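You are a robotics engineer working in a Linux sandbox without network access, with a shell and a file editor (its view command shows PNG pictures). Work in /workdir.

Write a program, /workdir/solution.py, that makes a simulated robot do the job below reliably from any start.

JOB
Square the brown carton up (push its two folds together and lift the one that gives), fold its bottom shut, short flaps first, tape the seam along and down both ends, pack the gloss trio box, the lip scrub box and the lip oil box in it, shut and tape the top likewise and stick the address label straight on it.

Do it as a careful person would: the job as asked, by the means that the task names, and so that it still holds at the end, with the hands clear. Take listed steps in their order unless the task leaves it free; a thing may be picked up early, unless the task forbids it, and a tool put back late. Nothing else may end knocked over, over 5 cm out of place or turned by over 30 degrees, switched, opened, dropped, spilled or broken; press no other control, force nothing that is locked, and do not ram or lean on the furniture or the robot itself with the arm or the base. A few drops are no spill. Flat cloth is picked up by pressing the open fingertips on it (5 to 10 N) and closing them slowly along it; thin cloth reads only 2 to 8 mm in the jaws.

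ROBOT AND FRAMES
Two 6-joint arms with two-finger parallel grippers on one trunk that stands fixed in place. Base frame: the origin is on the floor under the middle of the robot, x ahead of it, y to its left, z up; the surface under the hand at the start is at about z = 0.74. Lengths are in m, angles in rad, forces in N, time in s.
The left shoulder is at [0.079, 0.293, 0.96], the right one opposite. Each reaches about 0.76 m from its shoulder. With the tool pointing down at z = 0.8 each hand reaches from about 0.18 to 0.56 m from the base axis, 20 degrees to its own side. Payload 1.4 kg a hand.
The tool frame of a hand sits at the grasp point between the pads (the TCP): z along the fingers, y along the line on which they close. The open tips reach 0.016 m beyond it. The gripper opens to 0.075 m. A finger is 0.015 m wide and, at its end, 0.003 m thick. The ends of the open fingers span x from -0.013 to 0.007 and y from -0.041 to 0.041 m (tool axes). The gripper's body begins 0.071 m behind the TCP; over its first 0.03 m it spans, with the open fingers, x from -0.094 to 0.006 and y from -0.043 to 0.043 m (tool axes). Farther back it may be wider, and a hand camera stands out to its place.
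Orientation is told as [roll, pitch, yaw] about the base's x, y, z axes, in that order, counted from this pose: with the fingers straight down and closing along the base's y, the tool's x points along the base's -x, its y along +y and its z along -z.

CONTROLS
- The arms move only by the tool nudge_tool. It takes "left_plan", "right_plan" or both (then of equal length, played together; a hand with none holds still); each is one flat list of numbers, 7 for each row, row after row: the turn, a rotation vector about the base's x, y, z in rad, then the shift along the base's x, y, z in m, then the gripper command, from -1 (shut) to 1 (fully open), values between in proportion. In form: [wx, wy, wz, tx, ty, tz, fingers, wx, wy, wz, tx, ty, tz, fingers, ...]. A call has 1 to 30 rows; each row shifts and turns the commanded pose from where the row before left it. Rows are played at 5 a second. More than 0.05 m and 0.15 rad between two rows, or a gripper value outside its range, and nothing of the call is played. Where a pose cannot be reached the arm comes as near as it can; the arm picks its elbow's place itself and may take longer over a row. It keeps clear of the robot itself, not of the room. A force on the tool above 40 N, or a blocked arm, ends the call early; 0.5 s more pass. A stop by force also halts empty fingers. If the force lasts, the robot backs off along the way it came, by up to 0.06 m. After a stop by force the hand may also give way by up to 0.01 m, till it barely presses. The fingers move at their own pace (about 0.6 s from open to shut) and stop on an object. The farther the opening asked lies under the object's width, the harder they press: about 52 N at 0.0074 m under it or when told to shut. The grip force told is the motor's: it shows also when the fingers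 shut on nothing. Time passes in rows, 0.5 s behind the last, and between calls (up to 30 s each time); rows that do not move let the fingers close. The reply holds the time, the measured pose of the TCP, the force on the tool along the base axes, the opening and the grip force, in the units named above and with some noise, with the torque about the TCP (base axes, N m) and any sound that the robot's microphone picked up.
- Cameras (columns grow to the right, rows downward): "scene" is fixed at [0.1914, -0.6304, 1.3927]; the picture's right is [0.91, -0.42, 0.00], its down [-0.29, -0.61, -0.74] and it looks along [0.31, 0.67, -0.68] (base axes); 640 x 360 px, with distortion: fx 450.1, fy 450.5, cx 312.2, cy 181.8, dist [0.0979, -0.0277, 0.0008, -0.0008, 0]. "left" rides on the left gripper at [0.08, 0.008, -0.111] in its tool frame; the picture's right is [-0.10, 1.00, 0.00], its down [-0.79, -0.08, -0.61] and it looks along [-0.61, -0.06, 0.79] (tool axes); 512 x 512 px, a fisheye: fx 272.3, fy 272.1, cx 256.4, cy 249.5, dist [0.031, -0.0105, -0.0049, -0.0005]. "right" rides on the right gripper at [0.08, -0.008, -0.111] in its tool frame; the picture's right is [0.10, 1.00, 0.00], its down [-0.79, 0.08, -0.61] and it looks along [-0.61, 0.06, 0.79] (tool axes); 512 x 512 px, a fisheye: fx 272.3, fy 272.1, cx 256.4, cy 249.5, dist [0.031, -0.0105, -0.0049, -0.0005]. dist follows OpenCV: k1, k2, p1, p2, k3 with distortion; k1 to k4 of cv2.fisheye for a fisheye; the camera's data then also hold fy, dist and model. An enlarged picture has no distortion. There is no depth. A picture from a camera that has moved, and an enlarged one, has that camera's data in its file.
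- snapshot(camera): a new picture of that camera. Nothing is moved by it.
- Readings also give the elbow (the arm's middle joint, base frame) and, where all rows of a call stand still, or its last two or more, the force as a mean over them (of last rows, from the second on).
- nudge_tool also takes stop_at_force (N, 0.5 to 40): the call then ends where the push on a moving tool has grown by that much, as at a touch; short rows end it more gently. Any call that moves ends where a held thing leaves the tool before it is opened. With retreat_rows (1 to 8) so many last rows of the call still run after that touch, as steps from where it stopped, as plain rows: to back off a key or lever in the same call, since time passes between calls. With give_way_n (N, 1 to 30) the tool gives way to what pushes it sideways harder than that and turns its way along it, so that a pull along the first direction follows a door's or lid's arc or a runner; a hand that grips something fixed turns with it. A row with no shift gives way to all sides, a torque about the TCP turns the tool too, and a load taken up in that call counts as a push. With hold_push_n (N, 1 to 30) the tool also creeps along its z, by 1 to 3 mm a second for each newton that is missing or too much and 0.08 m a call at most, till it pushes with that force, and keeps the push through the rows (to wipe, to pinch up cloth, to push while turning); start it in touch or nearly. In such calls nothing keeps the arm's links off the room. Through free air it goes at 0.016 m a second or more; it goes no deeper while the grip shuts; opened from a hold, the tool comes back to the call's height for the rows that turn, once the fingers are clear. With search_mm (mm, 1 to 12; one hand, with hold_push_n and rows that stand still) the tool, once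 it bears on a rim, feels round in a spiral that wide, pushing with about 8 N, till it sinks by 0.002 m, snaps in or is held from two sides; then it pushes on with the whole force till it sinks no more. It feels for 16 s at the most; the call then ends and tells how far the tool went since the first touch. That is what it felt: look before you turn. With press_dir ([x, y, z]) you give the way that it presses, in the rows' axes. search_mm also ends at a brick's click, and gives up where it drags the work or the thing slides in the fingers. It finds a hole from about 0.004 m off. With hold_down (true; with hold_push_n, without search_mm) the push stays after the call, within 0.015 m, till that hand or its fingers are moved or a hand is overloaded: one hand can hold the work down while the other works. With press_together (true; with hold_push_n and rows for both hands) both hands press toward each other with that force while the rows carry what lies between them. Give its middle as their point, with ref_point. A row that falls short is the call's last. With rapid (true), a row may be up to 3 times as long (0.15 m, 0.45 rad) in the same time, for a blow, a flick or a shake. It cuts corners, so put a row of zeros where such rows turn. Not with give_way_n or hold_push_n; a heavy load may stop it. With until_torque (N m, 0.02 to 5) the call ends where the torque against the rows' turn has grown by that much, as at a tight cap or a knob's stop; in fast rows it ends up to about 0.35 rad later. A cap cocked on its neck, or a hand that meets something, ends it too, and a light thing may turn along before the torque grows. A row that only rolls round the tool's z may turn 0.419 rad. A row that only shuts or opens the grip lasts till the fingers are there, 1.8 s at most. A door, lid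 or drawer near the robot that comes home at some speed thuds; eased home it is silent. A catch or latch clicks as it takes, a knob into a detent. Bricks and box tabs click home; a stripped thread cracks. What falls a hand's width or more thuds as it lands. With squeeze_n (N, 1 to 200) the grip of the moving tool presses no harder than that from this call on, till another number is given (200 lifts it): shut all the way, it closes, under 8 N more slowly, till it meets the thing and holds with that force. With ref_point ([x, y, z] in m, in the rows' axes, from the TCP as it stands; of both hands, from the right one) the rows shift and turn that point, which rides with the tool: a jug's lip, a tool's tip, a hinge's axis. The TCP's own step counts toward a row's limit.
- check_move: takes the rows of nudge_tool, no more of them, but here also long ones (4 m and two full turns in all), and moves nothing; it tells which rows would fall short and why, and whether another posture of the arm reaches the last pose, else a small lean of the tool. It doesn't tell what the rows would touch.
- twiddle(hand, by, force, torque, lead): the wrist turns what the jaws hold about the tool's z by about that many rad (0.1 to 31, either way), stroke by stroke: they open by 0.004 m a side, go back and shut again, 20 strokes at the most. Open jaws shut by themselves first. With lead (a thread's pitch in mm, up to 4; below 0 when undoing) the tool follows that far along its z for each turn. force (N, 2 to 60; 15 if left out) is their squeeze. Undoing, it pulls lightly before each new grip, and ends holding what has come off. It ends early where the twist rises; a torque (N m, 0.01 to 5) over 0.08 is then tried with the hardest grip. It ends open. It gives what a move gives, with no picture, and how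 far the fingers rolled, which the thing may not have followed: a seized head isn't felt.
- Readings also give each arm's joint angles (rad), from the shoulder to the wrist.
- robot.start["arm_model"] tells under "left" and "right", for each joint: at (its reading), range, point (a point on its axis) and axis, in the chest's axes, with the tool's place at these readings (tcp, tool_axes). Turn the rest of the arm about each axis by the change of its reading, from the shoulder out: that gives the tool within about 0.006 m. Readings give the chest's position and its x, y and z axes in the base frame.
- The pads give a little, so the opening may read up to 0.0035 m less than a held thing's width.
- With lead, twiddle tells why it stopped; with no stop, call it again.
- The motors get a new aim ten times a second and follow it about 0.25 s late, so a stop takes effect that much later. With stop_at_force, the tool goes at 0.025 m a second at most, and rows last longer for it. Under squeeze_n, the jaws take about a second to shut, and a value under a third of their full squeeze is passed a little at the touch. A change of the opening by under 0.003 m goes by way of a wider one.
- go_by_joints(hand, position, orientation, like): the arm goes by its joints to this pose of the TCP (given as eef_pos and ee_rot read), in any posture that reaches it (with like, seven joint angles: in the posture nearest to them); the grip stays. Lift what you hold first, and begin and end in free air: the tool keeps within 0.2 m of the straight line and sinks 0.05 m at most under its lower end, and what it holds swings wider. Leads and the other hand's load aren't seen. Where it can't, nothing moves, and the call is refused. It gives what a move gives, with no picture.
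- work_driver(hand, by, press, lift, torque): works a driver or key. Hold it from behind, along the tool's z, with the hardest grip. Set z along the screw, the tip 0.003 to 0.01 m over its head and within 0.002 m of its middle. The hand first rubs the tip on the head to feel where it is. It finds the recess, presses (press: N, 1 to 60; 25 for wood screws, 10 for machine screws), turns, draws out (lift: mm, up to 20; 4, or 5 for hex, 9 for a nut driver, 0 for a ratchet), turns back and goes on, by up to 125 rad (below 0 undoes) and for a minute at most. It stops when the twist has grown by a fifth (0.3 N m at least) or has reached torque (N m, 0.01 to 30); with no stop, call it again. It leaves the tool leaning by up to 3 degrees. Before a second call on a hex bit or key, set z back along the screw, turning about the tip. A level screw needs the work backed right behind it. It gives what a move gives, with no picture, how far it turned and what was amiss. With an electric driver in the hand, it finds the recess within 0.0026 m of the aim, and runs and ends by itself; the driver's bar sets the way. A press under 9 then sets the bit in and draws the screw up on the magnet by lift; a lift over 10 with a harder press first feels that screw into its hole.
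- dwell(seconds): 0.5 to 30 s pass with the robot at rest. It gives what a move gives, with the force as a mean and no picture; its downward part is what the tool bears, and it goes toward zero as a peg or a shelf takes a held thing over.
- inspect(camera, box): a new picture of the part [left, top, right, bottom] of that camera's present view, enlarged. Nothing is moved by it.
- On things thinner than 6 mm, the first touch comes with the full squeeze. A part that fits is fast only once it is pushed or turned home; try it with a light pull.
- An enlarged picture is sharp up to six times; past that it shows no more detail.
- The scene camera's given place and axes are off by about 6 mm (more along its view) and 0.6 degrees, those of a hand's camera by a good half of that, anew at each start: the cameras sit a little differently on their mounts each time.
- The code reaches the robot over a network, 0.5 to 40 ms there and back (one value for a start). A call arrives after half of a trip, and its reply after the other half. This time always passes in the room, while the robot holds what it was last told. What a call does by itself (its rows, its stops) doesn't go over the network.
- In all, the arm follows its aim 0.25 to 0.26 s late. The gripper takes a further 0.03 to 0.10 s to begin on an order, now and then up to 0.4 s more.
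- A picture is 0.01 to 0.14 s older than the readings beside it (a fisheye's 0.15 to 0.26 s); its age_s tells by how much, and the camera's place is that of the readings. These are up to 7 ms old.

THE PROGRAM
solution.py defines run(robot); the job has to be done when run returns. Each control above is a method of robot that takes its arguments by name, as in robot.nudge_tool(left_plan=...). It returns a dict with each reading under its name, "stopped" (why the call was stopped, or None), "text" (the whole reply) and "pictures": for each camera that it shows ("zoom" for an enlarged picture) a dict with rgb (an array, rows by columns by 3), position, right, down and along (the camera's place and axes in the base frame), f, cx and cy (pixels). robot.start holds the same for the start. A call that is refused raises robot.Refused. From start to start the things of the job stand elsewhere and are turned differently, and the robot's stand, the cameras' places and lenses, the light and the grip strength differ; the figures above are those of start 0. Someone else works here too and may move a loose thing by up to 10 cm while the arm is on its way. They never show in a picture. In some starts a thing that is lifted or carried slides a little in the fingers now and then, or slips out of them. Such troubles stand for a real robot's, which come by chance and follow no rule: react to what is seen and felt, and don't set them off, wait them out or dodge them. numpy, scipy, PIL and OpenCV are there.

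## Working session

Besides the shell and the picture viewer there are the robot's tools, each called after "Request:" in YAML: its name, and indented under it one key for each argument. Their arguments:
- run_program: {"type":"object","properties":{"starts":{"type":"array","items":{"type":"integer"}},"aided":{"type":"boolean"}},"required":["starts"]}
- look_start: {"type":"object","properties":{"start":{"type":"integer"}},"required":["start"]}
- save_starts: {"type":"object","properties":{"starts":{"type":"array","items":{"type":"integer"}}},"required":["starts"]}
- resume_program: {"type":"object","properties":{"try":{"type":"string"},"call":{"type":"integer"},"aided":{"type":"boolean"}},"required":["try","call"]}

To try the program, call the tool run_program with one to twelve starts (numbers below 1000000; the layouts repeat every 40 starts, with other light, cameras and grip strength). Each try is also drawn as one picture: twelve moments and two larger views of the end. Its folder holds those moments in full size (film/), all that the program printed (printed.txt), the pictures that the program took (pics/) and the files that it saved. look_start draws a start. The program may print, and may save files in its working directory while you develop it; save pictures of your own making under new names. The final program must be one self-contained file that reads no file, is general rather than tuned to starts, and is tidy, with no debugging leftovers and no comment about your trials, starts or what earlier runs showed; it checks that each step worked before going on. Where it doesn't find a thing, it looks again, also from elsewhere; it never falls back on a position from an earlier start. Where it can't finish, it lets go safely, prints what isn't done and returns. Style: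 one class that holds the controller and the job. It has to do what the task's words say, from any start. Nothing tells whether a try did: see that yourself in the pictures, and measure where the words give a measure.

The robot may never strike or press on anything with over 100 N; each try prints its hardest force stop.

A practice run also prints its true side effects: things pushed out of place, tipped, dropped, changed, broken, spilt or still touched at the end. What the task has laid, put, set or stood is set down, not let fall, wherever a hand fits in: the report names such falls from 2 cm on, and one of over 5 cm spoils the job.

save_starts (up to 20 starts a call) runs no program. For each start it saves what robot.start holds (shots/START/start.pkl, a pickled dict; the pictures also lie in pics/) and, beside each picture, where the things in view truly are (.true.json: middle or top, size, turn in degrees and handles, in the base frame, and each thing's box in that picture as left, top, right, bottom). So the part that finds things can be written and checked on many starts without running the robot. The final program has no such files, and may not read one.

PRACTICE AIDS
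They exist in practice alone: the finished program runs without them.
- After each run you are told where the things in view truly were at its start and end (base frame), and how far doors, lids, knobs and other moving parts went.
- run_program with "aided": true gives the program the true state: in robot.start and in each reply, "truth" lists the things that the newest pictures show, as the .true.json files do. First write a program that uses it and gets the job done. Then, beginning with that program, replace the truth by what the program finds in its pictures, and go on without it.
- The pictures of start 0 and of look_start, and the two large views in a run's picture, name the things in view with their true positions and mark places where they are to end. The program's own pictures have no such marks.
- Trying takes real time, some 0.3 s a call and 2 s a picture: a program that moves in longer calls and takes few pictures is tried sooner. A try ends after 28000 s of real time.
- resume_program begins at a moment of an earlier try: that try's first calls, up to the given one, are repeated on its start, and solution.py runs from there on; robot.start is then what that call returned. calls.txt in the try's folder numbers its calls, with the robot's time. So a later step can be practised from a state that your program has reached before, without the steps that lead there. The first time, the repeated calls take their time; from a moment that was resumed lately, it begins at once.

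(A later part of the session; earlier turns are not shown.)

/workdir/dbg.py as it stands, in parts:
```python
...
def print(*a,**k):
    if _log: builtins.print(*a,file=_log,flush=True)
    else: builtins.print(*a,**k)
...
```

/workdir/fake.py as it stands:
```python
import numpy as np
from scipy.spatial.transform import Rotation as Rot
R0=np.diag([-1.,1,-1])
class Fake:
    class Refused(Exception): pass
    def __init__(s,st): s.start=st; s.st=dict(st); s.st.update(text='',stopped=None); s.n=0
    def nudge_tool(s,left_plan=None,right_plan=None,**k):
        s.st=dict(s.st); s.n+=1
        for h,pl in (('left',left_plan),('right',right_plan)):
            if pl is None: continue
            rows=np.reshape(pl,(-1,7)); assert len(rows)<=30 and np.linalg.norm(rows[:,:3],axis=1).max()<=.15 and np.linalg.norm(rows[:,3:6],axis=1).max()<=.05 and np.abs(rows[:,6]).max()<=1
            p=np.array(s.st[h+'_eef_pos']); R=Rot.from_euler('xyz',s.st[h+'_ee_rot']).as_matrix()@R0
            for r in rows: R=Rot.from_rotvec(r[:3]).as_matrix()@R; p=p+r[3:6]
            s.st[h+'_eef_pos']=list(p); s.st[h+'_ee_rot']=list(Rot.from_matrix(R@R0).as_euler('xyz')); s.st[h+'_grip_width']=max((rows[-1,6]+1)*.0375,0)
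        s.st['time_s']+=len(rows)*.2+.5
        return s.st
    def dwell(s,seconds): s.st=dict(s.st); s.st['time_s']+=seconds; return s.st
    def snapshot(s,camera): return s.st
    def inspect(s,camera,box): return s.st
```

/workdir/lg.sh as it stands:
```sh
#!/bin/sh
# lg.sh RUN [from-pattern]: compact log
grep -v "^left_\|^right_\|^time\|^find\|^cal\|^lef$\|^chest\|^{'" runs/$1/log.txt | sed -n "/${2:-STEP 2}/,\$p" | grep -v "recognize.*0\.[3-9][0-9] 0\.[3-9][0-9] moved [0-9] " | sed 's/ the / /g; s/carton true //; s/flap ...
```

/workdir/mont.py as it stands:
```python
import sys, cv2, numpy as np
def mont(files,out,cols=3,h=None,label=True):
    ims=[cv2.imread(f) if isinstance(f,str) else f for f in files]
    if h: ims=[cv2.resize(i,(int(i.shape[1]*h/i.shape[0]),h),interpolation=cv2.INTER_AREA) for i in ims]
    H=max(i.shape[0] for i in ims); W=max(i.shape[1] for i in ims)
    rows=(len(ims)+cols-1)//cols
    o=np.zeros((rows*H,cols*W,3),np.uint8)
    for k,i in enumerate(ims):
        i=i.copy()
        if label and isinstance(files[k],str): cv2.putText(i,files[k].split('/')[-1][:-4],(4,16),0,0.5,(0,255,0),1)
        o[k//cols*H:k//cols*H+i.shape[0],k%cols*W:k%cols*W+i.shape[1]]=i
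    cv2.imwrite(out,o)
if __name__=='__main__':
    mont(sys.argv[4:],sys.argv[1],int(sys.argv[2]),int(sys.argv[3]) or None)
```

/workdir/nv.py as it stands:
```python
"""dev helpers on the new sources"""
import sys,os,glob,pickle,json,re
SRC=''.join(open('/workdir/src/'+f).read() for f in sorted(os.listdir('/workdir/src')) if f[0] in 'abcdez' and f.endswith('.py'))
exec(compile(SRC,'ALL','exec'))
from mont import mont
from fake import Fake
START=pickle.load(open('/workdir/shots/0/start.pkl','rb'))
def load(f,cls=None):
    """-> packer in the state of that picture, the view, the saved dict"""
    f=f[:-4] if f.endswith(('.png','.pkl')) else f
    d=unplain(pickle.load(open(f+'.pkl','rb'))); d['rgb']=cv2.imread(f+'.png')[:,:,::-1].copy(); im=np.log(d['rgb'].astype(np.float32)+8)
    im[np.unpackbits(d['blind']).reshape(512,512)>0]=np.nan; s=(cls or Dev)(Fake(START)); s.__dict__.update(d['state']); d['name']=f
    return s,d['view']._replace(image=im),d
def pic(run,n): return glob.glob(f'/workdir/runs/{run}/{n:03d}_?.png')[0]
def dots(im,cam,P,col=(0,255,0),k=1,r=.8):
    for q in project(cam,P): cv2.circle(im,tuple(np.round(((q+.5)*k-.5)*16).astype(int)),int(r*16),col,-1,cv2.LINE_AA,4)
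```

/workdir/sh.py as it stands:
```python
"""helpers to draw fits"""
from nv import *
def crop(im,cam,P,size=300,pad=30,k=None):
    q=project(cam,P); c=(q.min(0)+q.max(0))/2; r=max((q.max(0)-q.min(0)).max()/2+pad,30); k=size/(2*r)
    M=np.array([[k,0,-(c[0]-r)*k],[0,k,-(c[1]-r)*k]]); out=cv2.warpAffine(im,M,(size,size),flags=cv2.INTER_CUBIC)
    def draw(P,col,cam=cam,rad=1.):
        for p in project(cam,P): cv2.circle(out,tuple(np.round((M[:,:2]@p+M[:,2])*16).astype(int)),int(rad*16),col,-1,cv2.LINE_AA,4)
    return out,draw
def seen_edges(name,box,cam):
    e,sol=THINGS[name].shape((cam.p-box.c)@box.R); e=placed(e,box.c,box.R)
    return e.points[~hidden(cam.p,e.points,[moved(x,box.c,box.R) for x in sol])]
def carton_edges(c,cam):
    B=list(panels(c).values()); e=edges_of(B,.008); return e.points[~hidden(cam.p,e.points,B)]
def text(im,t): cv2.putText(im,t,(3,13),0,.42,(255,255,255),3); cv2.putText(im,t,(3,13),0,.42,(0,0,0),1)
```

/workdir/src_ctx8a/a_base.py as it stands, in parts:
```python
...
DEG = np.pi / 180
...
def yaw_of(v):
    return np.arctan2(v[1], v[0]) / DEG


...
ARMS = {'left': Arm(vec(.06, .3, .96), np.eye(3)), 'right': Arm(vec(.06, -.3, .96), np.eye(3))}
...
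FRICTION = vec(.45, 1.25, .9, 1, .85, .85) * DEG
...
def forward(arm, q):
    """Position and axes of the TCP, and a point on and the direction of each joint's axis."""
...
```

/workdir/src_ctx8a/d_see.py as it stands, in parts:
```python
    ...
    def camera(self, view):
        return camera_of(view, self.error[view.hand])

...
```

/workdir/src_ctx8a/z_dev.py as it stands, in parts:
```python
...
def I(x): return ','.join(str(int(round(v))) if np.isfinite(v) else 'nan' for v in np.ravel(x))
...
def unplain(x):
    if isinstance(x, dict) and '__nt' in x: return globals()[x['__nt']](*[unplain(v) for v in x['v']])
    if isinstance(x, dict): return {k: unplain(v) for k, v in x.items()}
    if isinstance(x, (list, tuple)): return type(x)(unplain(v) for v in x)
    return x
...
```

```bash
cd /workdir; for r in 45 42 62 47; do echo == $r; grep  "fold_pair.*fold_long" runs/052_start$r/moves.txt | sed 's/fold_pair://; s/<fold_long_flaps:[0-9]*//; s/ w0//g; s/ [rlb]w=[0-9]*//g; s/ [rl][bt]f=[0-9]*//g' | cut -c1-170 | sed -n '3,5p;12,18p'; done
```

```text
== 45
336 t781 1546 r:366,-183,988 lag2,1,2 F-3,-1,-2 q0,-4,117,42,55,40 l:469,-19,900 lag-1,1,11 F8,-2,0 q-25,48,66,41,131,-13
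337 t783 1550 r:373,-172,985 lag1,-2,5 F-7,-6,2 q2,-3,117,39,56,42 l:464,-26,900 lag5,8,10 F10,3,-1 q-26,48,66,41,132,-14 fbf=12
338 t785 1550 r:380,-162,981 lag1,1,5 F-6,-6,3 q4,-2,116,37,58,45 l:464,-25,901 lag5,8,10 F6,4,-2 q-26,48,66,41,132,-14 fbf=25
346 t802 1546 l:468,-19,977 lag0,1,13 F10,-3,2 q-25,48,48,59,132,-13 r:367,-183,909 lag1,0,1 F-4,0,0 q0,2,130,22,55,40 fbf=52
347 t804 1550 l:460,-26,964 lag5,-1,27 F13,3,5 q-26,48,51,58,130,-15 r:369,-181,910 lag-1,-2,0 F-8,-6,0 q0,2,130,22,55,41 bbf=8 fbf=51
348 t806 1550 l:461,-25,950 lag-5,-15,37 F12,5,4 q-27,48,53,56,127,-15 r:369,-181,910 lag-1,-2,0 F-8,-6,0 q0,2,130,22,55,41 bbf=6 fbf=51
349 t807 1550 l:462,-29,943 lag-18,-29,36 F11,6,4 q-28,46,57,52,122,-17 r:369,-182,909 lag-1,0,1 F-8,-6,2 q0,2,130,22,55,41 bbf=5 fbf=51
350 t809 1550 l:462,-33,933 lag-25,-38,31 F11,7,7 q-29,45,61,48,121,-19 r:367,-186,906 lag1,3,5 F-6,-5,0 q0,2,130,23,57,41 fbf=51
351 t811 1550 l:464,-38,932 lag-31,-37,17 F9,8,8 q-29,44,63,44,121,-20 r:366,-189,903 lag2,6,7 F-7,-4,2 q0,2,130,23,58,41 fbf=51 ftf=3
352 t812 1550 l:467,-41,932 lag-36,-35,7 F8,7,11 q-29,43,65,41,121,-20 r:366,-190,902 lag2,8,8 F-6,-5,1 q0,2,130,24,58,41 fbf=51 ftf=3
== 42
273 t574 1546 r:362,-120,987 lag2,1,3 F-6,-1,-2 q13,-2,117,34,61,52 l:462,47,906 lag0,0,5 F9,0,-1 q-18,40,78,42,134,-5
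274 t576 1550 r:366,-111,979 lag3,2,10 F-8,-6,1 q15,0,116,33,63,54 l:458,42,906 lag5,6,4 F11,5,0 q-19,40,78,42,134,-6 fbf=10
275 t577 1550 r:373,-102,976 lag4,6,10 F-8,-7,4 q16,2,114,33,64,55 l:458,42,906 lag5,6,5 F8,5,-1 q-19,40,79,42,134,-6 fbf=24
283 t594 1546 l:463,47,985 lag-1,0,5 F10,-1,2 q-18,38,63,59,134,-5 r:360,-120,909 lag3,1,1 F-4,-2,0 q13,4,130,15,61,53 fbf=52
284 t596 1550 l:452,36,978 lag6,2,12 F10,5,3 q-20,38,65,58,133,-7 r:363,-117,912 lag0,-2,-2 F-7,-7,-1 q13,4,130,14,61,53 bbf=11 fbf=52
285 t598 1550 l:454,34,972 lag-4,-10,15 F11,6,6 q-21,36,68,55,130,-8 r:363,-117,912 lag0,-1,-2 F-7,-7,0 q13,4,130,14,61,53 bbf=13 fbf=52 ftf=4
286 t600 1550 l:445,20,964 lag-5,-12,14 F9,5,8 q-23,34,73,49,129,-11 r:363,-117,911 lag0,-1,-1 F-8,-6,-1 q13,4,130,14,62,53 bbf=39 fbf=52 ftf=4
287 t601 1550 l:438,9,948 lag-7,-14,16 F9,4,8 q-25,34,77,44,127,-14 r:363,-118,911 lag-1,-1,-1 F-5,-4,1 q13,4,130,14,62,53 bbf=69 fbf=52 ftf=4
288 t603 1550 l:436,6,937 lag-8,-16,12 F4,4,7 q-26,34,80,41,127,-14 r:363,-118,911 lag0,0,-1 F-4,-3,0 q13,4,130,15,62,53 bbf=85 fbf=52 ftf=4
289 t604 1550 l:436,3,932 lag-9,-14,6 F4,5,11 q-26,34,81,39,127,-15 r:363,-119,909 lag0,1,1 F-4,-3,0 q13,4,130,15,62,53 bbf=90 fbf=52 ftf=5
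== 62
251 t529 1546 r:369,-123,988 lag3,1,2 F-4,-2,-1 q12,-3,117,34,62,52 l:471,44,901 lag-1,1,7 F7,0,1 q-20,41,75,43,133,24
252 t530 1550 r:375,-114,980 lag3,1,10 F-6,-6,1 q14,0,116,33,63,53 l:464,38,901 lag7,7,8 F7,4,-1 q-20,40,76,43,134,24 fbf=10
253 t532 1550 r:383,-105,976 lag4,5,10 F-7,-7,4 q15,2,115,32,65,55 l:464,38,900 lag6,6,8 F6,6,-1 q-20,40,76,43,134,24 fbf=24
261 t549 1546 l:472,45,980 lag-2,0,8 F10,-1,3 q-20,39,59,61,133,25 r:367,-123,908 lag6,1,2 F-4,-1,0 q12,3,131,15,62,52 fbf=52
262 t551 1550 l:459,33,972 lag7,1,17 F11,5,3 q-21,39,61,60,133,23 r:371,-119,911 lag2,-3,-2 F-8,-7,-1 q12,4,130,14,61,52 bbf=11 fbf=52
263 t553 1550 l:460,31,971 lag-1,-11,17 F10,6,6 q-22,38,63,58,130,21 r:371,-120,911 lag2,-2,-1 F-8,-7,0 q12,4,130,14,62,52 bbf=12 fbf=52
264 t554 1550 l:459,26,967 lag-9,-24,12 F9,8,9 q-24,36,67,54,127,18 r:371,-121,910 lag2,-1,0 F-7,-5,1 q12,4,130,15,62,52 bbf=16 fbf=52
265 t556 1550 l:464,30,937 lag-24,-41,28 F7,7,5 q-25,36,72,47,121,17 r:369,-123,907 lag4,1,3 F-5,-5,1 q12,4,130,15,63,52 bbf=8 fbf=52
266 t558 1550 l:464,27,921 lag-29,-44,30 F7,6,4 q-25,36,76,43,119,16 r:366,-126,905 lag6,4,6 F-6,-4,2 q12,4,130,17,63,52 bbf=4 fbf=52 ftf=4
267 t559 1550 l:466,25,915 lag-32,-43,26 F5,6,4 q-25,36,78,40,119,16 r:366,-126,904 lag7,5,6 F-5,-5,2 q12,4,130,17,63,52 bbf=4 fbf=52 ftf=4
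== 47
238 t518 1546 r:370,-136,987 lag4,1,3 F-4,-2,-1 q8,-2,117,37,59,48 l:473,33,906 lag1,-1,3 F8,0,1 q-17,46,72,45,134,-33
239 t520 1550 r:377,-127,981 lag3,0,8 F-7,-5,2 q10,0,116,35,60,50 l:465,24,905 lag9,8,4 F6,4,-1 q-18,46,73,45,134,-34 fbf=9
240 t521 1550 r:384,-117,978 lag3,4,8 F-7,-7,4 q11,2,115,34,61,52 l:465,24,903 lag9,7,5 F10,3,0 q-18,46,73,44,134,-34 fbf=22
248 t539 1546 l:473,32,981 lag1,0,7 F10,-1,1 q-17,44,57,61,134,-33 r:369,-137,908 lag5,2,2 F-4,-1,1 q8,4,130,17,59,48 fbf=52
249 t541 1550 l:459,23,966 lag9,0,23 F11,4,2 q-19,44,60,60,131,-34 r:374,-134,912 lag0,-2,-2 F-6,-6,-2 q8,4,129,16,59,49 bbf=7 fbf=52
250 t542 1550 l:463,22,950 lag-3,-14,36 F12,5,1 q-20,43,63,57,128,-36 r:374,-134,912 lag0,-1,-2 F-7,-5,0 q8,4,129,16,59,49 bbf=6 fbf=52
251 t544 1550 l:466,18,936 lag-16,-28,42 F12,5,3 q-21,42,68,51,124,-38 r:374,-136,911 lag0,0,-1 F-6,-5,1 q8,4,129,17,59,49 fbf=51
252 t546 1550 l:467,12,933 lag-26,-34,29 F12,7,5 q-21,40,73,45,123,-40 r:372,-140,908 lag2,4,3 F-5,-5,1 q8,4,129,18,60,49 fbf=51 ftf=4
253 t547 1550 l:467,8,933 lag-32,-35,15 F11,8,6 q-22,38,76,41,123,-42 r:370,-142,905 lag4,7,5 F-6,-6,3 q8,5,129,19,61,49 fbf=51 ftf=5
254 t548 1550 l:466,8,932 lag-35,-36,5 F9,9,8 q-22,37,78,38,123,-42 r:370,-143,905 lag4,8,5 F-6,-6,2 q8,5,129,19,61,49 fbf=51 ftf=6
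```

```bash
cd /workdir; for r in 54 51 45 47; do echo == $r; ./lg.sh 052_start$r "STEP 2" 150 | grep -v recognize | sed -n 2,7p; grep  "roll:.*stand_up" runs/052_start$r/moves.txt | sed 's/roll://; s/<stand_up:[0-9]*//; s/ w[0-9]* / /g; s/ [rb]w=[0-9]*//g' | cut -c1-170 | sed -n '3,6p'; done
```

```text
== 54
  #37 427,-8,824 u-12,-99,0 skew -1 0,0,0,0/0,0,0,0 | guess off -5,-50,0 0,0,6 | fit 0.55/4 err -2,0,0 0,0,0 -1 -1,1,0,-2 square:1403
S3 153 t299
  #41 410,8,821 u-6,-100,0 skew -14 0,0,1,0/0,0,0,0 | guess off -20,-18,49 -3,-90,3 | fit 0.60/6 err 0,0,0 0,0,0 0 0,0,-1,-3 roll:1454
TROUBLE carton does not stand up ['stand_up:1460']
  #43 410,8,821 u-6,-100,0 skew -14 0,0,1,0/0,0,0,0 | guess off 0,0,0 0,0,0 | fit 0.56/6 err -1,0,0 0,0,0 -0 0,-1,-1,-3 work:1865
  #47 399,8,822 u-25,-97,0 skew -12 0,0,1,0/0,0,1,0 | guess off -9,-18,48 -12,-89,12 | fit 0.55/6 err -1,0,0 0,0,0 0 0,-1,-1,-3 roll:1454
156 t321 1452 l:410,139,822 lag5,0,1 F0,2,4 q-1,42,140,-51,146,-85 r:380,-150,827 lag1,2,-4 F-1,-2,4 q1,42,155,-75,46,96 lw=89
157 t322 1452 l:410,121,822 lag4,3,0 F0,3,3 q-4,42,140,-54,144,-87 r:381,-131,824 lag3,-3,-1 F-1,-3,3 q5,44,154,-78,49,99 lw=90
158 t326 1452 l:386,114,911 lag2,6,-12 F0,1,1 q-5,32,105,59,143,-97 r:387,-135,878 lag1,-4,21 F0,1,1 q2,40,100,62,41,91 lw=75
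159 t328 1452 l:390,154,908 lag-2,0,-11 F-5,-3,1 q1,33,103,66,140,-88 r:390,-174,874 lag-2,-1,23 F-4,3,1 q-4,41,99,66,44,84 lw=76
== 51
  #44 416,-6,824 u-13,-99,0 skew -2 0,1,0,0/0,0,0,0 | guess off -2,-50,0 0,0,8 | fit 0.50/8 err 1,2,1 0,0,0 -0 0,2,-1,-2 square:1403
S3 194 t379
  #48 391,13,820 u8,-100,0 skew -19 0,1,1,0/0,0,0,0 | guess off -1,-23,50 4,-90,-3 | fit 0.52/30 err 0,-3,0 0,0,0 -0 0,-1,-1,-4 roll:1454
TROUBLE carton does not stand up ['stand_up:1460']
  #50 391,13,819 u8,-100,0 skew -19 0,1,1,0/0,0,0,0 | guess off 0,-3,0 0,0,0 | fit 0.50/6 err 1,-2,0 0,0,0 -0 1,-1,-1,-3 work:1865
  #54 363,10,818 u52,-86,0 skew -22 0,1,1,0/1,0,0,0 | guess off 27,-20,52 24,-88,-24 | fit 0.51/30 err 0,-3,0 0,0,0 -0 0,-2,-1,-4 roll:1454
198 t401 1452 l:405,144,822 lag6,-1,1 F0,2,3 q-7,31,152,-56,147,90 r:374,-145,830 lag0,0,-5 F-1,-2,4 q3,34,157,-63,46,99 lw=88
199 t402 1452 l:400,126,819 lag9,2,5 F0,5,2 q-11,32,152,-59,145,87 r:374,-128,827 lag1,-1,-2 F-1,-4,4 q7,36,157,-67,50,103 lw=89
200 t406 1452 l:395,111,898 lag-7,9,-2 F0,1,3 q-10,35,91,61,153,73 r:386,-135,879 lag3,-4,20 F0,0,1 q3,42,98,71,40,91 lw=66
201 t408 1452 l:397,154,888 lag-9,1,6 F-6,-2,0 q-5,36,90,68,150,82 r:390,-173,876 lag-1,-1,20 F-4,1,1 q-3,44,95,76,43,84 lw=71
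== 45
  #41 396,-16,824 u-32,-95,0 skew 1 0,1,0,-1/0,0,1,0 | guess off 14,-44,0 0,0,18 | fit 0.55/28 err 3,2,0 0,0,0 -1 1,0,-1,1 square:1403
S3 183 t364
  #43 380,-11,871 u-18,-98,0 skew -0 2,0,0,1/0,1,0,0 | guess off 10,1,-1 0,0,0 | fit 0.58/3 err 3,-1,-1 0,0,0 0 -1,-1,-3,1 roll:1454
S4 195 t416
  #45 386,-16,871 u0,-100,0 skew 5 2,0,0,2/0,1,0,0 | guess off 4,6,-1 0,0,0 | fit 0.60/1 err 4,-1,-1 0,0,0 -0 -1,-2,-2,0 place_carton:1501
  #49 388,-125,871 u12,-99,0 skew 4 52,1,-2,1/0,1,1,-1 | guess off 3,108,-1 0,0,-6 | fit 0.56/26 err 7,-2,-1 0,0,0 -1 46,67,-4,1 fold_short_flaps:1593
186 t396 1452 l:417,132,825 lag3,-1,-2 F0,2,3 q0,46,129,-43,156,-71 r:327,-146,827 lag2,2,-1 F-2,-3,2 q25,-3,166,-35,69,-48 lw=91
187 t397 1452 l:413,116,824 lag2,1,-1 F2,4,2 q-3,46,131,-49,154,-76 r:332,-129,826 lag2,-1,0 F-5,-8,4 q28,1,164,-37,71,-46 lw=90
188 t400 1452 l:409,117,902 lag-1,1,-2 F0,5,5 q-4,34,101,51,141,-82 r:369,-139,900 lag-2,1,-2 F2,-4,4 q7,32,93,69,32,-61 lw=90
189 t402 1452 l:420,155,890 lag-6,-2,8 F-6,-3,0 q1,38,97,56,139,-74 r:362,-172,897 lag-1,0,-1 F-1,1,2 q2,33,94,76,33,-71 lw=90
== 47
  #39 405,-38,824 u-10,-99,0 skew -3 0,1,0,0/0,0,0,0 | guess off 6,-39,0 0,0,7 | fit 0.49/4 err 4,1,1 0,0,0 0 0,2,-1,2 square:1403
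S3 169 t338
  #41 386,-10,871 u4,-100,0 skew 2 0,0,0,0/0,1,0,1 | guess off 4,0,-1 0,0,-3 | fit 0.56/3 err 4,5,-1 0,0,0 0 -1,-1,-1,0 roll:1454
S4 182 t377
  #43 387,-8,871 u2,-100,0 skew 1 87,85,-1,0/0,1,1,1 | guess off 2,2,-1 0,0,2 | fit 0.63/1 err 2,2,-1 0,0,0 1 1,1,-2,0 fold_short_flaps:1593
S5 221 t474
173 t358 1452 l:392,111,824 lag5,-2,0 F-1,2,4 q-5,40,145,-58,140,-89 r:366,-179,825 lag4,0,-3 F-1,-2,2 q-10,43,152,-66,29,86 lw=87
174 t359 1452 l:391,92,823 lag4,2,0 F-2,4,3 q-8,41,144,-60,138,-91 r:369,-162,824 lag3,-2,-2 F1,-4,2 q-6,46,152,-73,32,91 lw=89
175 t363 1452 l:390,118,913 lag-2,1,-14 F0,3,2 q-3,34,101,63,141,-96 r:395,-137,888 lag-7,-3,9 F0,-2,4 q-1,40,104,59,32,88 lw=88
176 t365 1452 l:391,155,908 lag-3,0,-11 F-5,-3,0 q2,35,99,69,139,-87 r:395,-177,878 lag-8,2,18 F-5,3,1 q-7,43,102,65,36,79 lw=88
```

```bash
cd /workdir; ./lg.sh 052_start42 "STEP 13" 260; grep "label:" runs/052_start42/moves.txt | sed 's/<logged:[0-9]*//' | cut -c1-120 | head -8; echo; grep "label:" runs/052_start45/moves.txt | sed 's/<logged:[0-9]*//' | cut -c1-120 | head -16; grep -A3 STOP runs/052_start42/log.txt | tail -12 | cut -c1-400
```

```text
S13 655 t1406
  #102 427,-41,792 u86,-51,0 skew -1 90,90,90,90/90,90,90,90 | guess off 4,-1,1 0,0,0 | fit 0.47/1 err 2,0,1 0,0,0 -0 -5,-10,1,0 tape:1725
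S14 722 t1540
  #105 recognize tape gun 0.42 0.52 moved 21 err 4,1 0.8 at 449,-561 -6 locate:1118
S15 742 t1584
STOP label:1790<logged:2017 time_s: 1601.9
TROUBLE a move was stopped (stopped in row 1 (left hand): force on tool passed its limit at 40 N (the readings are from after stop); commanded pose is now measured one) ['label:1790', 'jaws:784', 'play:2001', 'play:756']
  #109 427,-41,792 u86,-51,0 skew -1 90,90,90,90/90,90,90,90 | guess off 2,0,1 0,0,0 | fit 0.46/6 err 2,1,1 0,0,0 -1 -5,-15,-3,0 work:1865
     (truth used)
  #110 recognize label feeder 0.16 0.22 moved None err 91,6 126.7 at 565,229 -78 locate:1118
  #119 recognize label feeder 0.14 0.33 moved None err 77,-10 38.7 at 532,229 -162 locate:1118
  #128 recognize label feeder 0.22 0.34 moved None err 98,-39 60.7 at 532,229 -162 locate:1118
  #137 recognize label feeder 0.17 0.33 moved None err 76,-11 56.7 at 532,229 -162 locate:1118
TROUBLE label feeder is not seen clearly ['label:1771', 'locate:1123']
  #147 427,-41,792 u86,-51,0 skew -1 90,90,90,90/90,90,90,90 | guess off 0,0,0 0,0,0 | fit 0.51/6 err 5,0,1 0,0,0 -0 -1,3,-20,0 work:1865
     (truth used)
  #148 recognize label feeder 0.17 0.35 moved None err 87,-19 42.7 at 528,229 -162 locate:1118
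  #157 recognize label feeder 0.26 0.19 moved 26 err 63,-62 128.6 at 544,241 -161 locate:1118
TROUBLE left hand finds no room for its work ['label:1781', 'choose:828']
  #159 427,-42,792 u86,-51,0 skew -1 90,90,90,90/90,90,90,90 | guess off 0,1,0 0,0,0 | fit 0.51/6 err 3,1,1 0,0,0 -1 -6,-2,-21,-19 work:1865
     (truth used)
END call 942 t1915
743 t1585 rest:932<label:1770 r:296,-411,1017 lag0,1,-7 F2,0,2 w75 q-24,-6,101,69,91,1 rtf=90 btf=90 rw=89 ftf=90 bw=91 
744 t1588 locate:1118<label:1771 l:536,296,875 lag6,-6,11 F-8,-2,-1 w75 q12,50,65,60,118,-47 bw=91 btf=90 bbf=90 rtf=90 
747 t1596 label:1784 l:437,209,805 lag7,-5,18 F1,-2,3 w27 q-20,34,159,-69,64,-109 bw=91 btf=90 rw=89 rtf=90 bbf=90 rbf=9
750 t1599 label:1787 l:455,208,807 lag7,-1,16 F-1,0,-3 w27 q-19,33,155,-65,64,-106 bw=91 btf=90 bbf=90 rw=89 rtf=90 rbf=
751 t1601 label:1789 l:482,214,819 lag1,-2,4 F-2,0,-1 w27 q-17,33,150,-61,65,-105 bw=91 btf=90 bbf=90 rtf=90 rw=89 rbf=9
764 t1629 rest:932<label:1770 r:300,-410,1010 lag-4,0,0 F3,0,2 w75 q-24,-6,102,68,90,1 rtf=90 btf=90 rw=89 ftf=90 bw=91 
765 t1633 locate:1118<label:1771 l:548,276,891 lag3,-1,2 F-6,-1,-1 w75 q7,51,57,67,109,-60 bw=91 btf=90 bbf=90 rtf=90 rw
795 t1680 locate:1118<label:1771 l:519,285,882 lag4,-1,4 F-7,-2,0 w75 q11,46,69,64,113,-64 bw=91 btf=90 rtf=90 bbf=90 rw

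813 t1832 rest:932<label:1770 r:298,-408,1023 lag-2,-2,-13 F3,0,0 w75 q-26,-7,99,72,88,0 rtf=90 btf=90 ftf=90 rw=90 bw=9
814 t1836 locate:1118<label:1771 l:577,231,912 lag2,-1,-21 F-10,-1,-2 w75 q3,53,49,65,109,-65 bw=90 btf=90 ftf=90 bbf=90
817 t1843 label:1784 l:491,130,844 lag2,3,-20 F1,0,2 w26 q-39,39,106,1,43,43 bw=90 btf=90 bbf=90 rtf=90 rw=90 rbf=90 ltf
820 t1846 label:1787 l:507,143,827 lag3,-3,-2 F-4,3,3 w26 q-37,43,104,-3,43,45 bw=90 btf=90 bbf=90 rtf=90 rw=90 rbf=90 l
821 t1848 label:1789 l:528,150,824 lag1,0,0 F-6,3,3 w26 q-35,46,100,-3,44,47 bw=90 btf=90 bbf=90 rtf=90 rw=90 rbf=90 ltf
822 t1850 label:1790 l:531,150,830 lag-2,-1,-7 F-5,1,2 w0 q-35,46,100,-4,42,48 bw=90 btf=90 bbf=90 rtf=90 rw=90 rbf=90 l
823 t1855 label:1791 l:535,144,966 lag-5,5,8 F1,1,-3 w0 q-34,33,86,24,44,47 bw=90 btf=90 rtf=90 ltf=90 bbf=90 rw=90 ftf=
826 t1860 label:1793 l:422,-68,980 lag-5,6,3 F1,0,-1 w0 q-55,19,105,3,72,76 btf=90 rtf=90 ftf=90 ltf=90 bw=90 rw=90 lw=9
827 t1863 label:1796 l:418,-62,945 lag0,1,-8 F0,0,3 w0 q-56,20,113,-9,72,76 btf=90 rtf=90 ftf=90 ltf=90 bw=90 rw=90 bbf=
828 t1865 label:1796 l:411,-56,917 lag1,-2,-2 F1,-1,3 w0 q-56,22,118,-15,71,76 btf=90 rtf=90 ftf=90 bw=90 ltf=90 rw=90 r
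829 t1868 label:1796 l:401,-49,892 lag0,-1,-2 F0,0,2 w0 q-57,24,123,-22,70,76 rtf=90 btf=90 ftf=90 bw=90 rw=90 ltf=90 rb
830 t1870 label:1796 l:396,-45,866 lag0,-3,-1 F1,0,2 w0 q-57,28,126,-28,70,76 rtf=90 btf=90 ftf=90 rw=90 bw=90 rbf=90 lt
831 t1875 label:1806 r:451,-86,915 lag0,0,-11 F-6,-3,0 w0 q24,27,84,55,64,-86 rtf=90 btf=90 ftf=90 rw=90 bw=90 ltf=90 rb
832 t1877 label:1808 r:442,-88,858 lag9,2,6 F1,-1,6 w0 q25,29,94,44,63,-86 btf=90 rtf=90 ftf=90 ltf=90 bw=90 rw=90 bbf=9
833 t1879 label:1809 l:397,-46,866 lag-1,-2,-2 F0,4,1 w11 q-57,28,126,-29,70,76 btf=90 rtf=90 ftf=90 ltf=90 bw=90 rw=90 
834 t1883 label:1810 l:348,-19,909 lag-2,5,-5 F3,-3,-2 w11 q-62,12,136,-22,66,73 btf=90 ftf=90 ltf=90 rtf=90 bw=90 bbf=9
STOP pick:1210<fetch:1297 time_s: 1000.2
left_eef_pos: [0.3418, 0.2582, 0.8367]
left_ee_rot: [0.014, -0.012, -0.151]
left_force: [-0.2, -1.0, -0.4]
--
STOP label:1790<logged:2017 time_s: 1601.9
left_eef_pos: [0.4828, 0.2096, 0.8378]
left_ee_rot: [-1.135, 0.01, 1.8]
left_force: [1.2, -0.4, 1.9]
```

```bash
cd /workdir; ./lg.sh 052_start62 "STEP 6" 260 | head -30; sed -n '/STEP 6/,$p' runs/052_start62/moves.txt | sed 's/<logged:[0-9]*//; s/ [rlb]w=[0-9]*//g; s/ [rl][bt]f=[0-9]*//g' | cut -c1-150 | grep -v "^[0-9]* t[0-9]* roll_on" | head -70
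```

```text
S6 313 t675
STOP set_down:1230<put:1243 time_s: 796.5
TROUBLE a move was stopped (stopped in row 4 (right hand): held thing left tool; commanded pose is now measured one) ['tape:1724', 'put:1243', 'set_down:1230', 'move:781', 'play:2001', 'play:756']
  #58 400,-40,870 u97,-26,0 skew 2 90,90,90,90/0,0,1,1 | guess off 0,4,0 0,0,-3 | fit 0.52/6 err 3,2,0 0,0,0 -1 -3,3,-16,-19 work:1865
     (truth used)
  #59 recognize tape gun 0.63 0.47 moved 55 err 4,-1 0.7 at 447,-573 23 locate:1118
TROUBLE seam's far end is not found ['tape:1722', 'lay_tape:1703']
STOP see_carton:1152<see_carton:1992 time_s: 950.5

Traceback (most recent call last):
  File "solution.py", line 2028, in run
    try: s.work()
         ~~~~~~^^
  File "solution.py", line 1865, in work
    while steps and self.attempt(*steps[0]):
                    ~~~~~~~~~~~~^^^^^^^^^^^
  File "solution.py", line 2019, in attempt
    r = super().attempt(name, logged)
  File "solution.py", line 1853, in attempt
    step()
    ~~~~^^
  File "solution.py", line 2017, in logged
    try: step()
         ~~~~^^
  File "solution.py", line 1718, in tape
    self.take_gun()
    ~~~~~~~~~~~~~^^
  File "solution.py", line 1614, in take_gun
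    gun, root = self.locate('tape gun', 'right'), ARMS['right'].root
                ~~~~~~~~~~~^^^^^^^^^^^^^^^^^^^^^
STEP 6 tape the bottom call 313 t675 real 826
314 t678 rest:932<tape:1717 l:319,276,1019 lag0,1,-9 F4,-2,3 w75 q-7,-7,101,70,87,0 fbf=53 bbf=50
315 t683 locate:1118<take_gun:1614 r:352,-557,961 lag3,3,-5 F-2,6,-1 w75 q-58,24,86,64,62,55 bbf=50 fbf=53
318 t688 pick:1193<take_gun:1621 r:406,-567,841 lag5,1,-6 F0,-1,1 w60 q-49,35,93,47,77,106 bbf=50 fbf=53
321 t691 pick:1203<take_gun:1621 r:411,-565,803 lag1,1,-3 F0,0,2 w60 q-48,40,96,40,76,105 bbf=50 fbf=53
322 t693 pick:1205<take_gun:1621 r:410,-563,765 lag2,-1,0 F0,-1,2 w60 q-48,45,97,34,76,105 bbf=50 fbf=53
323 t695 pick:1206<take_gun:1621 r:411,-562,764 lag2,-2,1 F-1,0,4 w22 q-48,45,97,34,76,105 bbf=50 fbf=53
324 t698 pick:1210<take_gun:1621 r:415,-565,818 lag-3,0,7 F0,-1,-7 w22 q-48,39,93,44,76,104 bbf=50 fbf=53
326 t709 tape:1719 r:547,-82,1080 lag1,2,1 F8,0,-1 w22 q11,19,88,8,36,-38 bbf=50 fbf=53
329 t714 hold_long_flaps:1649<lay_tape:1684 l:333,-12,1018 lag0,-2,-8 F0,1,3 w75 q-56,10,90,47,64,-29 fbf=53 bbf=50
330 t717 hold_long_flaps:1652<lay_tape:1684 l:324,-1,933 lag10,-13,7 F-1,0,20 w49 q-55,11,108,31,67,-30 bbf=89 fbf=90
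     roller aim -165,-45,72 at -161,-44 side 0
     roller aim -150,-45,72 at -149,-44 side 1
     roller aim -138,-45,72 at -138,-44 side 0
     roller aim -126,-45,72 at -127,-47 side 1
     roller aim -127,-35,72 at -127,-25 side -5
     roller aim -127,-25,72 at -128,-18 side -4
     roller aim -127,-15,72 at -128,-9 side -3
     roller aim -127,-5,72 at -126,0 side -1
     roller aim -127,10,72 at -127,9 side -2
     roller aim -123,20,72 at -121,12 side 1
     roller aim -112,18,72 at -102,14 side -1
     roller aim -102,12,75 at -97,10 side 3
     roller aim -87,12,75 at -84,11 side 2
     roller aim -67,12,76 at -66,11 side 1
     roller aim -45,12,78 at -44,11 side 1
     roller aim -22,12,78 at -20,11 side 1
347 t744 hold_beside_seam:1661<lay_tape:1695 l:305,-5,972 lag0,1,-2 F2,-1,-4 w49 q-58,5,106,36,65,-32 fbf=90 bbf=90
348 t749 hold_beside_seam:1665<lay_tape:1695 l:448,18,970 lag-1,-2,0 F7,-4,2 w0 q-27,44,49,72,108,-32 bbf=90 fbf=90 heard: rip
349 t752 hold_beside_seam:1668<lay_tape:1695 l:441,21,933 lag7,-5,6 F5,-3,10 w0 q-26,41,63,61,110,-32 bbf=90 fbf=90
     roller aim 3,12,71 at 2,12 side 1
     roller aim 28,12,62 at 31,13 side 0
     roller aim 48,12,54 at 49,14 side 0
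     roller aim 68,12,47 at 69,14 side 1
     roller aim 88,12,42 at 85,13 side 0
     roller aim 91,13,40 at 93,14 side 1
     roller aim 97,13,40 at 98,13 side 1
     roller aim 103,13,40 at 103,13 side 0
     roller aim 109,13,40 at 109,13 side -1
     roller aim 115,13,40 at 123,4 side -1
     roller aim 123,-11,40 at 122,-17 side 8
     roller aim 122,-23,40 at 117,-21 side 3
     roller aim 117,-35,40 at 117,-31 side -2
     roller aim 117,-47,40 at 117,-45 side -2
     roller aim 117,-47,48 at 115,-44 side -2
     roller aim 115,-47,56 at 117,-45 side -4
366 t778 lay_tape:1713<tape:1722 r:178,42,1148 lag4,-2,-4 F-1,-3,-9 w22 q83,-28,123,8,109,-31 bbf=90 fbf=90
367 t781 lay_tape:1714<tape:1722 l:449,17,989 lag-2,0,-10 F-9,3,-4 w0 q-26,42,50,70,111,-33 bbf=90 fbf=90
368 t784 rest:932<tape:1723 l:322,276,1021 lag-4,1,-11 F4,-1,3 w74 q-7,-7,101,69,87,0 bbf=90 fbf=90
370 t795 put:1242<tape:1724 r:413,-564,836 lag-2,0,-11 F0,3,-1 w22 q-48,36,94,45,75,105 bbf=90 fbf=90
372 t798 withdraw:1841<work:1865 l:322,276,1020 lag0,0,0 F0,-1,0 w74 q-7,-7,101,69,87,0 bbf=90 fbf=90
373 t800 withdraw:1841<work:1865 r:416,-565,816 lag0,0,0 F-1,1,-1 w12 q-48,39,95,41,74,105 bbf=90 fbf=90
374 t802 withdraw:1843<work:1865 r:411,-571,892 lag-3,2,-7 F0,1,-3 w12 q-49,32,87,56,74,104 bbf=90 fbf=90
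375 t803 rest:932<withdraw:1848 l:319,279,1008 lag1,-1,2 F0,-1,2 w74 q-5,-5,103,69,89,0 bbf=90 fbf=90
376 t807 rest:932<withdraw:1848 r:299,-414,1023 lag-4,4,-13 F4,-2,2 w75 q-26,-5,99,72,89,-1 bbf=90 fbf=90
377 t810 see_carton:1152<see_carton:1992 l:371,85,1007 lag4,-3,2 F-6,2,-2 w74 q-16,13,94,55,125,-46 bbf=90 fbf=90
380 t815 see_carton:1152<see_carton:1992 r:360,-162,1009 lag-1,4,-11 F0,-2,1 w75 q-1,3,111,53,47,56 fbf=90 bbf=90
383 t823 rest:932<tape:1717 l:320,279,1010 lag-1,-2,0 F4,-2,4 w74 q-5,-6,103,68,90,0 fbf=90 bbf=90
384 t827 locate:1118<take_gun:1614 r:403,-480,986 lag-2,3,-11 F-6,3,-4 w75 q-30,20,79,67,92,33 bbf=90 fbf=90
387 t830 locate:1118<take_gun:1614 r:410,-502,965 lag0,2,-11 F0,0,3 w75 q-31,20,83,59,99,40 bbf=90 fbf=90
390 t836 pick:1193<take_gun:1621 r:415,-609,849 lag-2,3,-14 F-4,5,0 w60 q-51,41,82,52,76,105 bbf=90 fbf=90
393 t840 pick:1203<take_gun:1621 r:412,-605,804 lag2,-2,-4 F0,0,3 w60 q-51,45,86,44,76,106 bbf=90 fbf=90
394 t842 pick:1205<take_gun:1621 r:413,-607,769 lag1,0,-4 F1,0,2 w60 q-52,49,88,38,76,106 bbf=90 fbf=90
395 t844 pick:1206<take_gun:1621 r:412,-607,767 lag1,0,-2 F2,-1,4 w22 q-52,49,88,38,76,106 bbf=90 fbf=90
396 t846 pick:1210<take_gun:1621 r:417,-610,818 lag-3,3,7 F0,0,-8 w22 q-51,44,84,47,76,107 bbf=90 fbf=90
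398 t856 tape:1719 r:556,-79,1086 lag-6,3,-5 F8,0,-2 w22 q11,24,79,17,33,-43 bbf=90 fbf=90
401 t861 hold_long_flaps:1649<lay_tape:1684 l:331,-20,1008 lag2,-2,3 F-2,4,-2 w74 q-56,12,90,47,65,-34 fbf=90 bbf=90
402 t864 hold_long_flaps:1652<lay_tape:1684 l:318,-10,932 lag16,-11,9 F-3,2,23 w48 q-56,13,105,35,66,-34 bbf=90 fbf=90 ftf=6 btf=-5
     roller aim -165,-45,72 at -165,-39 side 1
     roller aim -150,-45,72 at -154,-36 side -2
```

```bash
cd /workdir; python3 - <<'E'
from sh import *
ims=[]
for run,n in (('052_start42',106),('052_start42',107),('052_start45',110),('052_start45',111),('052_start45',112)):
    s,v,d=load(pic(run,n)); cam=s.camera(v); im=d['rgb'][:,:,::-1].copy(); f=s.room['label feeder']
    dots(im,cam,seen_edges('label feeder',f,cam)); text(im,f'{run} {n} {d["where"]}'); ims.append(im)
    t=d['truth']; print(run,n,d['where'],I(f.c*1e3),I(yaw_of(f.R[:,0])),{k:(t[k]['centre'],t[k].get('yaw'),t[k].get('size')) for k in ('address label','label feeder')}, I(s.frame[0]*1e3), yaw_of(s.frame[1][:,0]))
mont(ims,'v/m.png',3)
E
grep "recognize label" runs/052_start4[25]/log.txt | head -8 | cut -c1-150
```

```text
052_start42 106 locate:1118<label:1771<logged:2017 565,228,778 -78 {'address label': ([0.539, 0.219, 0.815], -78.0, [0.076, 0.114, 0.0]), 'label feeder': ([0.565, 0.224, 0.777], -78.0, [0.12, 0.118, 0.075])} -4,0,0 0.2843582466283346
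052_start42 107 label:1786<logged:2017<work:1865 565,229,778 -78 {'address label': ([0.539, 0.219, 0.815], -78.0, [0.076, 0.114, 0.0]), 'label feeder': ([0.565, 0.224, 0.777], -78.0, [0.12, 0.118, 0.075])} -4,0,0 0.2843582466283346
052_start45 110 locate:1118<label:1771<logged:2017 604,180,778 -66 {'address label': ([0.593, 0.164, 0.815], -66.0, [0.076, 0.114, 0.0]), 'label feeder': ([0.617, 0.174, 0.777], -66.0, [0.12, 0.118, 0.075])} -16,0,0 0.6644386769711681
052_start45 111 label:1786<logged:2017<work:1865 604,184,778 -65 {'address label': ([0.593, 0.164, 0.815], -66.0, [0.076, 0.114, 0.0]), 'label feeder': ([0.617, 0.174, 0.777], -66.0, [0.12, 0.118, 0.075])} -16,0,0 0.6644386769711681
052_start45 112 label:1792<logged:2017<work:1865 604,184,778 -65 {'address label': ([0.588, 0.155, 0.93], -66.0, [0.076, 0.114, 0.0]), 'label feeder': ([0.617, 0.174, 0.777], -66.0, [0.12, 0.118, 0.075])} -16,0,0 0.6644386769711681
runs/052_start42/log.txt:  #26 recognize label feeder 0.42 0.53 moved 16 err 6,1 -0.1 at 565,228 -78 locate:1118
runs/052_start42/log.txt:  #106 recognize label feeder 0.42 0.53 moved 1 err 6,2 -0.3 at 565,229 -78 locate:1118
runs/052_start42/log.txt:  #110 recognize label feeder 0.16 0.22 moved None err 91,6 126.7 at 565,229 -78 locate:1118
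runs/052_start42/log.txt:  #119 recognize label feeder 0.14 0.33 moved None err 77,-10 38.7 at 532,229 -162 locate:1118
runs/052_start42/log.txt:  #128 recognize label feeder 0.22 0.34 moved None err 98,-39 60.7 at 532,229 -162 locate:1118
runs/052_start42/log.txt:  #137 recognize label feeder 0.17 0.33 moved None err 76,-11 56.7 at 532,229 -162 locate:1118
runs/052_start42/log.txt:  #148 recognize label feeder 0.17 0.35 moved None err 87,-19 42.7 at 528,229 -162 locate:1118
runs/052_start42/log.txt:  #157 recognize label feeder 0.26 0.19 moved 26 err 63,-62 128.6 at 544,241 -161 locate:1118
```

View /workdir/v/m.png

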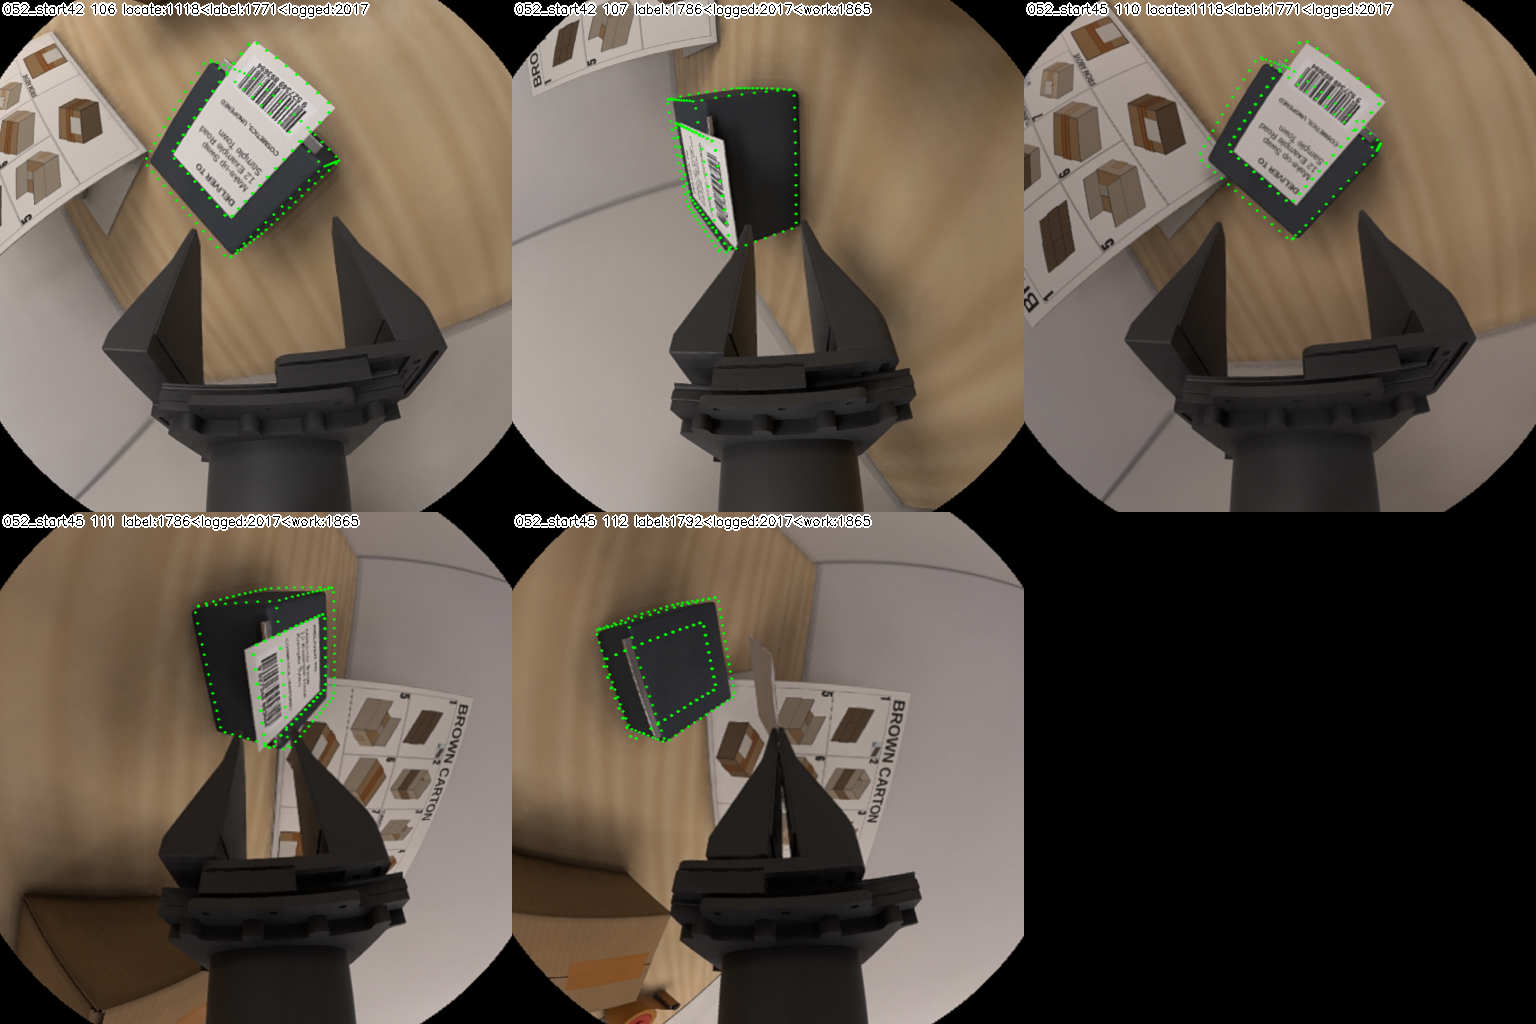

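```bash
cd /workdir; cat > t50.py <<'E'
from nv import *
rows=[]
for run in sorted(glob.glob('runs/05[12]_*')+glob.glob('runs/049_*')):
    for f in sorted(glob.glob(run+'/???_?.pkl')):
        d=unplain(pickle.load(open(f,'rb'))); st=d['state']; v=d['view']; h=v.hand; t=st['target'][h]
        if st['held'][h] or np.abs(st['bias'][h]).max()>0: continue
        q=v.q; cmd=t.q-st['error'][h][:6]+FRICTION*t.side
        rows.append((run,h,q,t.side,cmd-q))
pickle.dump(rows,open('v/fr.pkl','wb')); print(len(rows))
E
python3 t50.py; cat > t51.py <<'E'
from nv import *
rows=pickle.load(open('v/fr.pkl','rb'))
Q=np.array([r[2] for r in rows]); S=np.array([r[3] for r in rows]); E=np.array([r[4] for r in rows])/DEG; G=np.array([r[0]+r[1] for r in rows]); Lh=np.array([r[1]=='left' for r in rows])
p,R,P,A=forward(ARMS['left'],Q)
def lever(pt): return np.cross(A,pt[:,None]-P)[...,2]
hand=lever(p-.12*R[...,2]-.03*R[...,0]); wr=lever(P[:,3]); el=lever(P[:,2])
for j in range(6):
    ok=np.abs(S[:,j])>.99; s=S[ok,j]; e=E[ok,j]
    g=hand[ok,j]+(wr[ok,j]*.9 if j in(1,2) else 0)+(el[ok,j]*.9 if j==1 else 0)
    X=np.c_[s,s*np.abs(g),g,np.ones(len(s))]; c=np.linalg.lstsq(X,e,rcond=None)[0]
    res=np.zeros(len(s)); cs=[]
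    for k in np.unique(G):
        m=G[ok]==k; ck=np.linalg.lstsq(X[m][:,[0,2]],e[m]-X[m,1]*c[1],rcond=None)[0]; res[m]=e[m]-X[m,1]*c[1]-X[m][:,[0,2]]@ck; cs.append(ck)
    print(j+1,ok.sum(),'now rms %.2f'%np.sqrt(np.mean((e-s*FRICTION[j]/DEG)**2)),'coef',c,'rms %.2f'%np.std(e-X@c),'per-arm rms %.2f'%res.std(),'spread',np.std(cs,0),'g rms %.2f'%np.sqrt((g**2).mean()))
E
python3 t51.py
```

```text
Traceback (most recent call last):
  File "/workdir/t50.py", line 5, in <module>
    d=unplain(pickle.load(open(f,'rb'))); st=d['state']; v=d['view']; h=v.hand; t=st['target'][h]
  File "ALL", line 1890, in unplain
  File "ALL", line 1890, in unplain
  File "ALL", line 1890, in unplain
  File "ALL", line 1889, in unplain
TypeError: Load.__new__() missing 1 required positional argument: 'weight'
Traceback (most recent call last):
  File "/workdir/t51.py", line 2, in <module>
    rows=pickle.load(open('v/fr.pkl','rb'))
                     ~~~~^^^^^^^^^^^^^^^^^
FileNotFoundError: [Errno 2] No such file or directory: 'v/fr.pkl'
```

```bash
cd /workdir; sed -i "s/d=unplain(pickle.load(open(f,'rb'))); st=/d=pickle.load(open(f,'rb')); d['state']['held']={k:bool(x) for k,x in d['state']['held'].items()}; d=unplain(d); st=/" t50.py; python3 t50.py; python3 t51.py
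```

```text
866
1 862 now rms 0.56 coef [0.42   0.     0.     0.0679] rms 0.56 per-arm rms 0.54 spread [0.1715 0.    ] g rms 0.00
2 863 now rms 1.02 coef [0.4674 1.28   0.0001 0.0629] rms 0.94 per-arm rms 0.86 spread [0.2237 0.5397] g rms 0.71
3 861 now rms 1.52 coef [ 0.912   0.1893 -1.6945 -0.9028] rms 1.51 per-arm rms 1.36 spread [0.3196 1.151 ] g rms 0.48
4 862 now rms 1.40 coef [ 1.079   0.0689  0.4489 -0.3644] rms 1.34 per-arm rms 1.30 spread [0.3146 7.901 ] g rms 0.04
5 854 now rms 0.94 coef [ 0.6775  9.329   4.7243 -0.0704] rms 0.91 per-arm rms 0.86 spread [ 0.1779 10.9933] g rms 0.02
6 859 now rms 1.10 coef [0.6299 0.3343 9.5584 0.5478] rms 0.96 per-arm rms 0.92 spread [ 0.2451 48.4438] g rms 0.01
```

```bash
cd /workdir; cat >> t51.py <<'E'
import matplotlib; matplotlib.use('Agg'); import matplotlib.pyplot as plt
f,ax=plt.subplots(2,6,figsize=(16,6))
for j in range(6):
    g=hand[:,j]+(wr[:,j]*.9 if j in(1,2) else 0)+(el[:,j]*.9 if j==1 else 0)
    ax[0,j].scatter(g if j else Q[:,0],E[:,j],c=S[:,j],s=4,cmap='bwr'); ax[0,j].set_ylim(-5,5); ax[1,j].scatter(Q[:,j]/DEG,E[:,j],c=S[:,j],s=4,cmap='bwr'); ax[1,j].set_ylim(-5,5)
plt.tight_layout(); plt.savefig('v/m.png',dpi=80)
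E
python3 t51.py 2>&1 | tail -2
```

```text
    ^^^^^^^^^^^^^^^^^
ModuleNotFoundError: No module named 'matplotlib'
```

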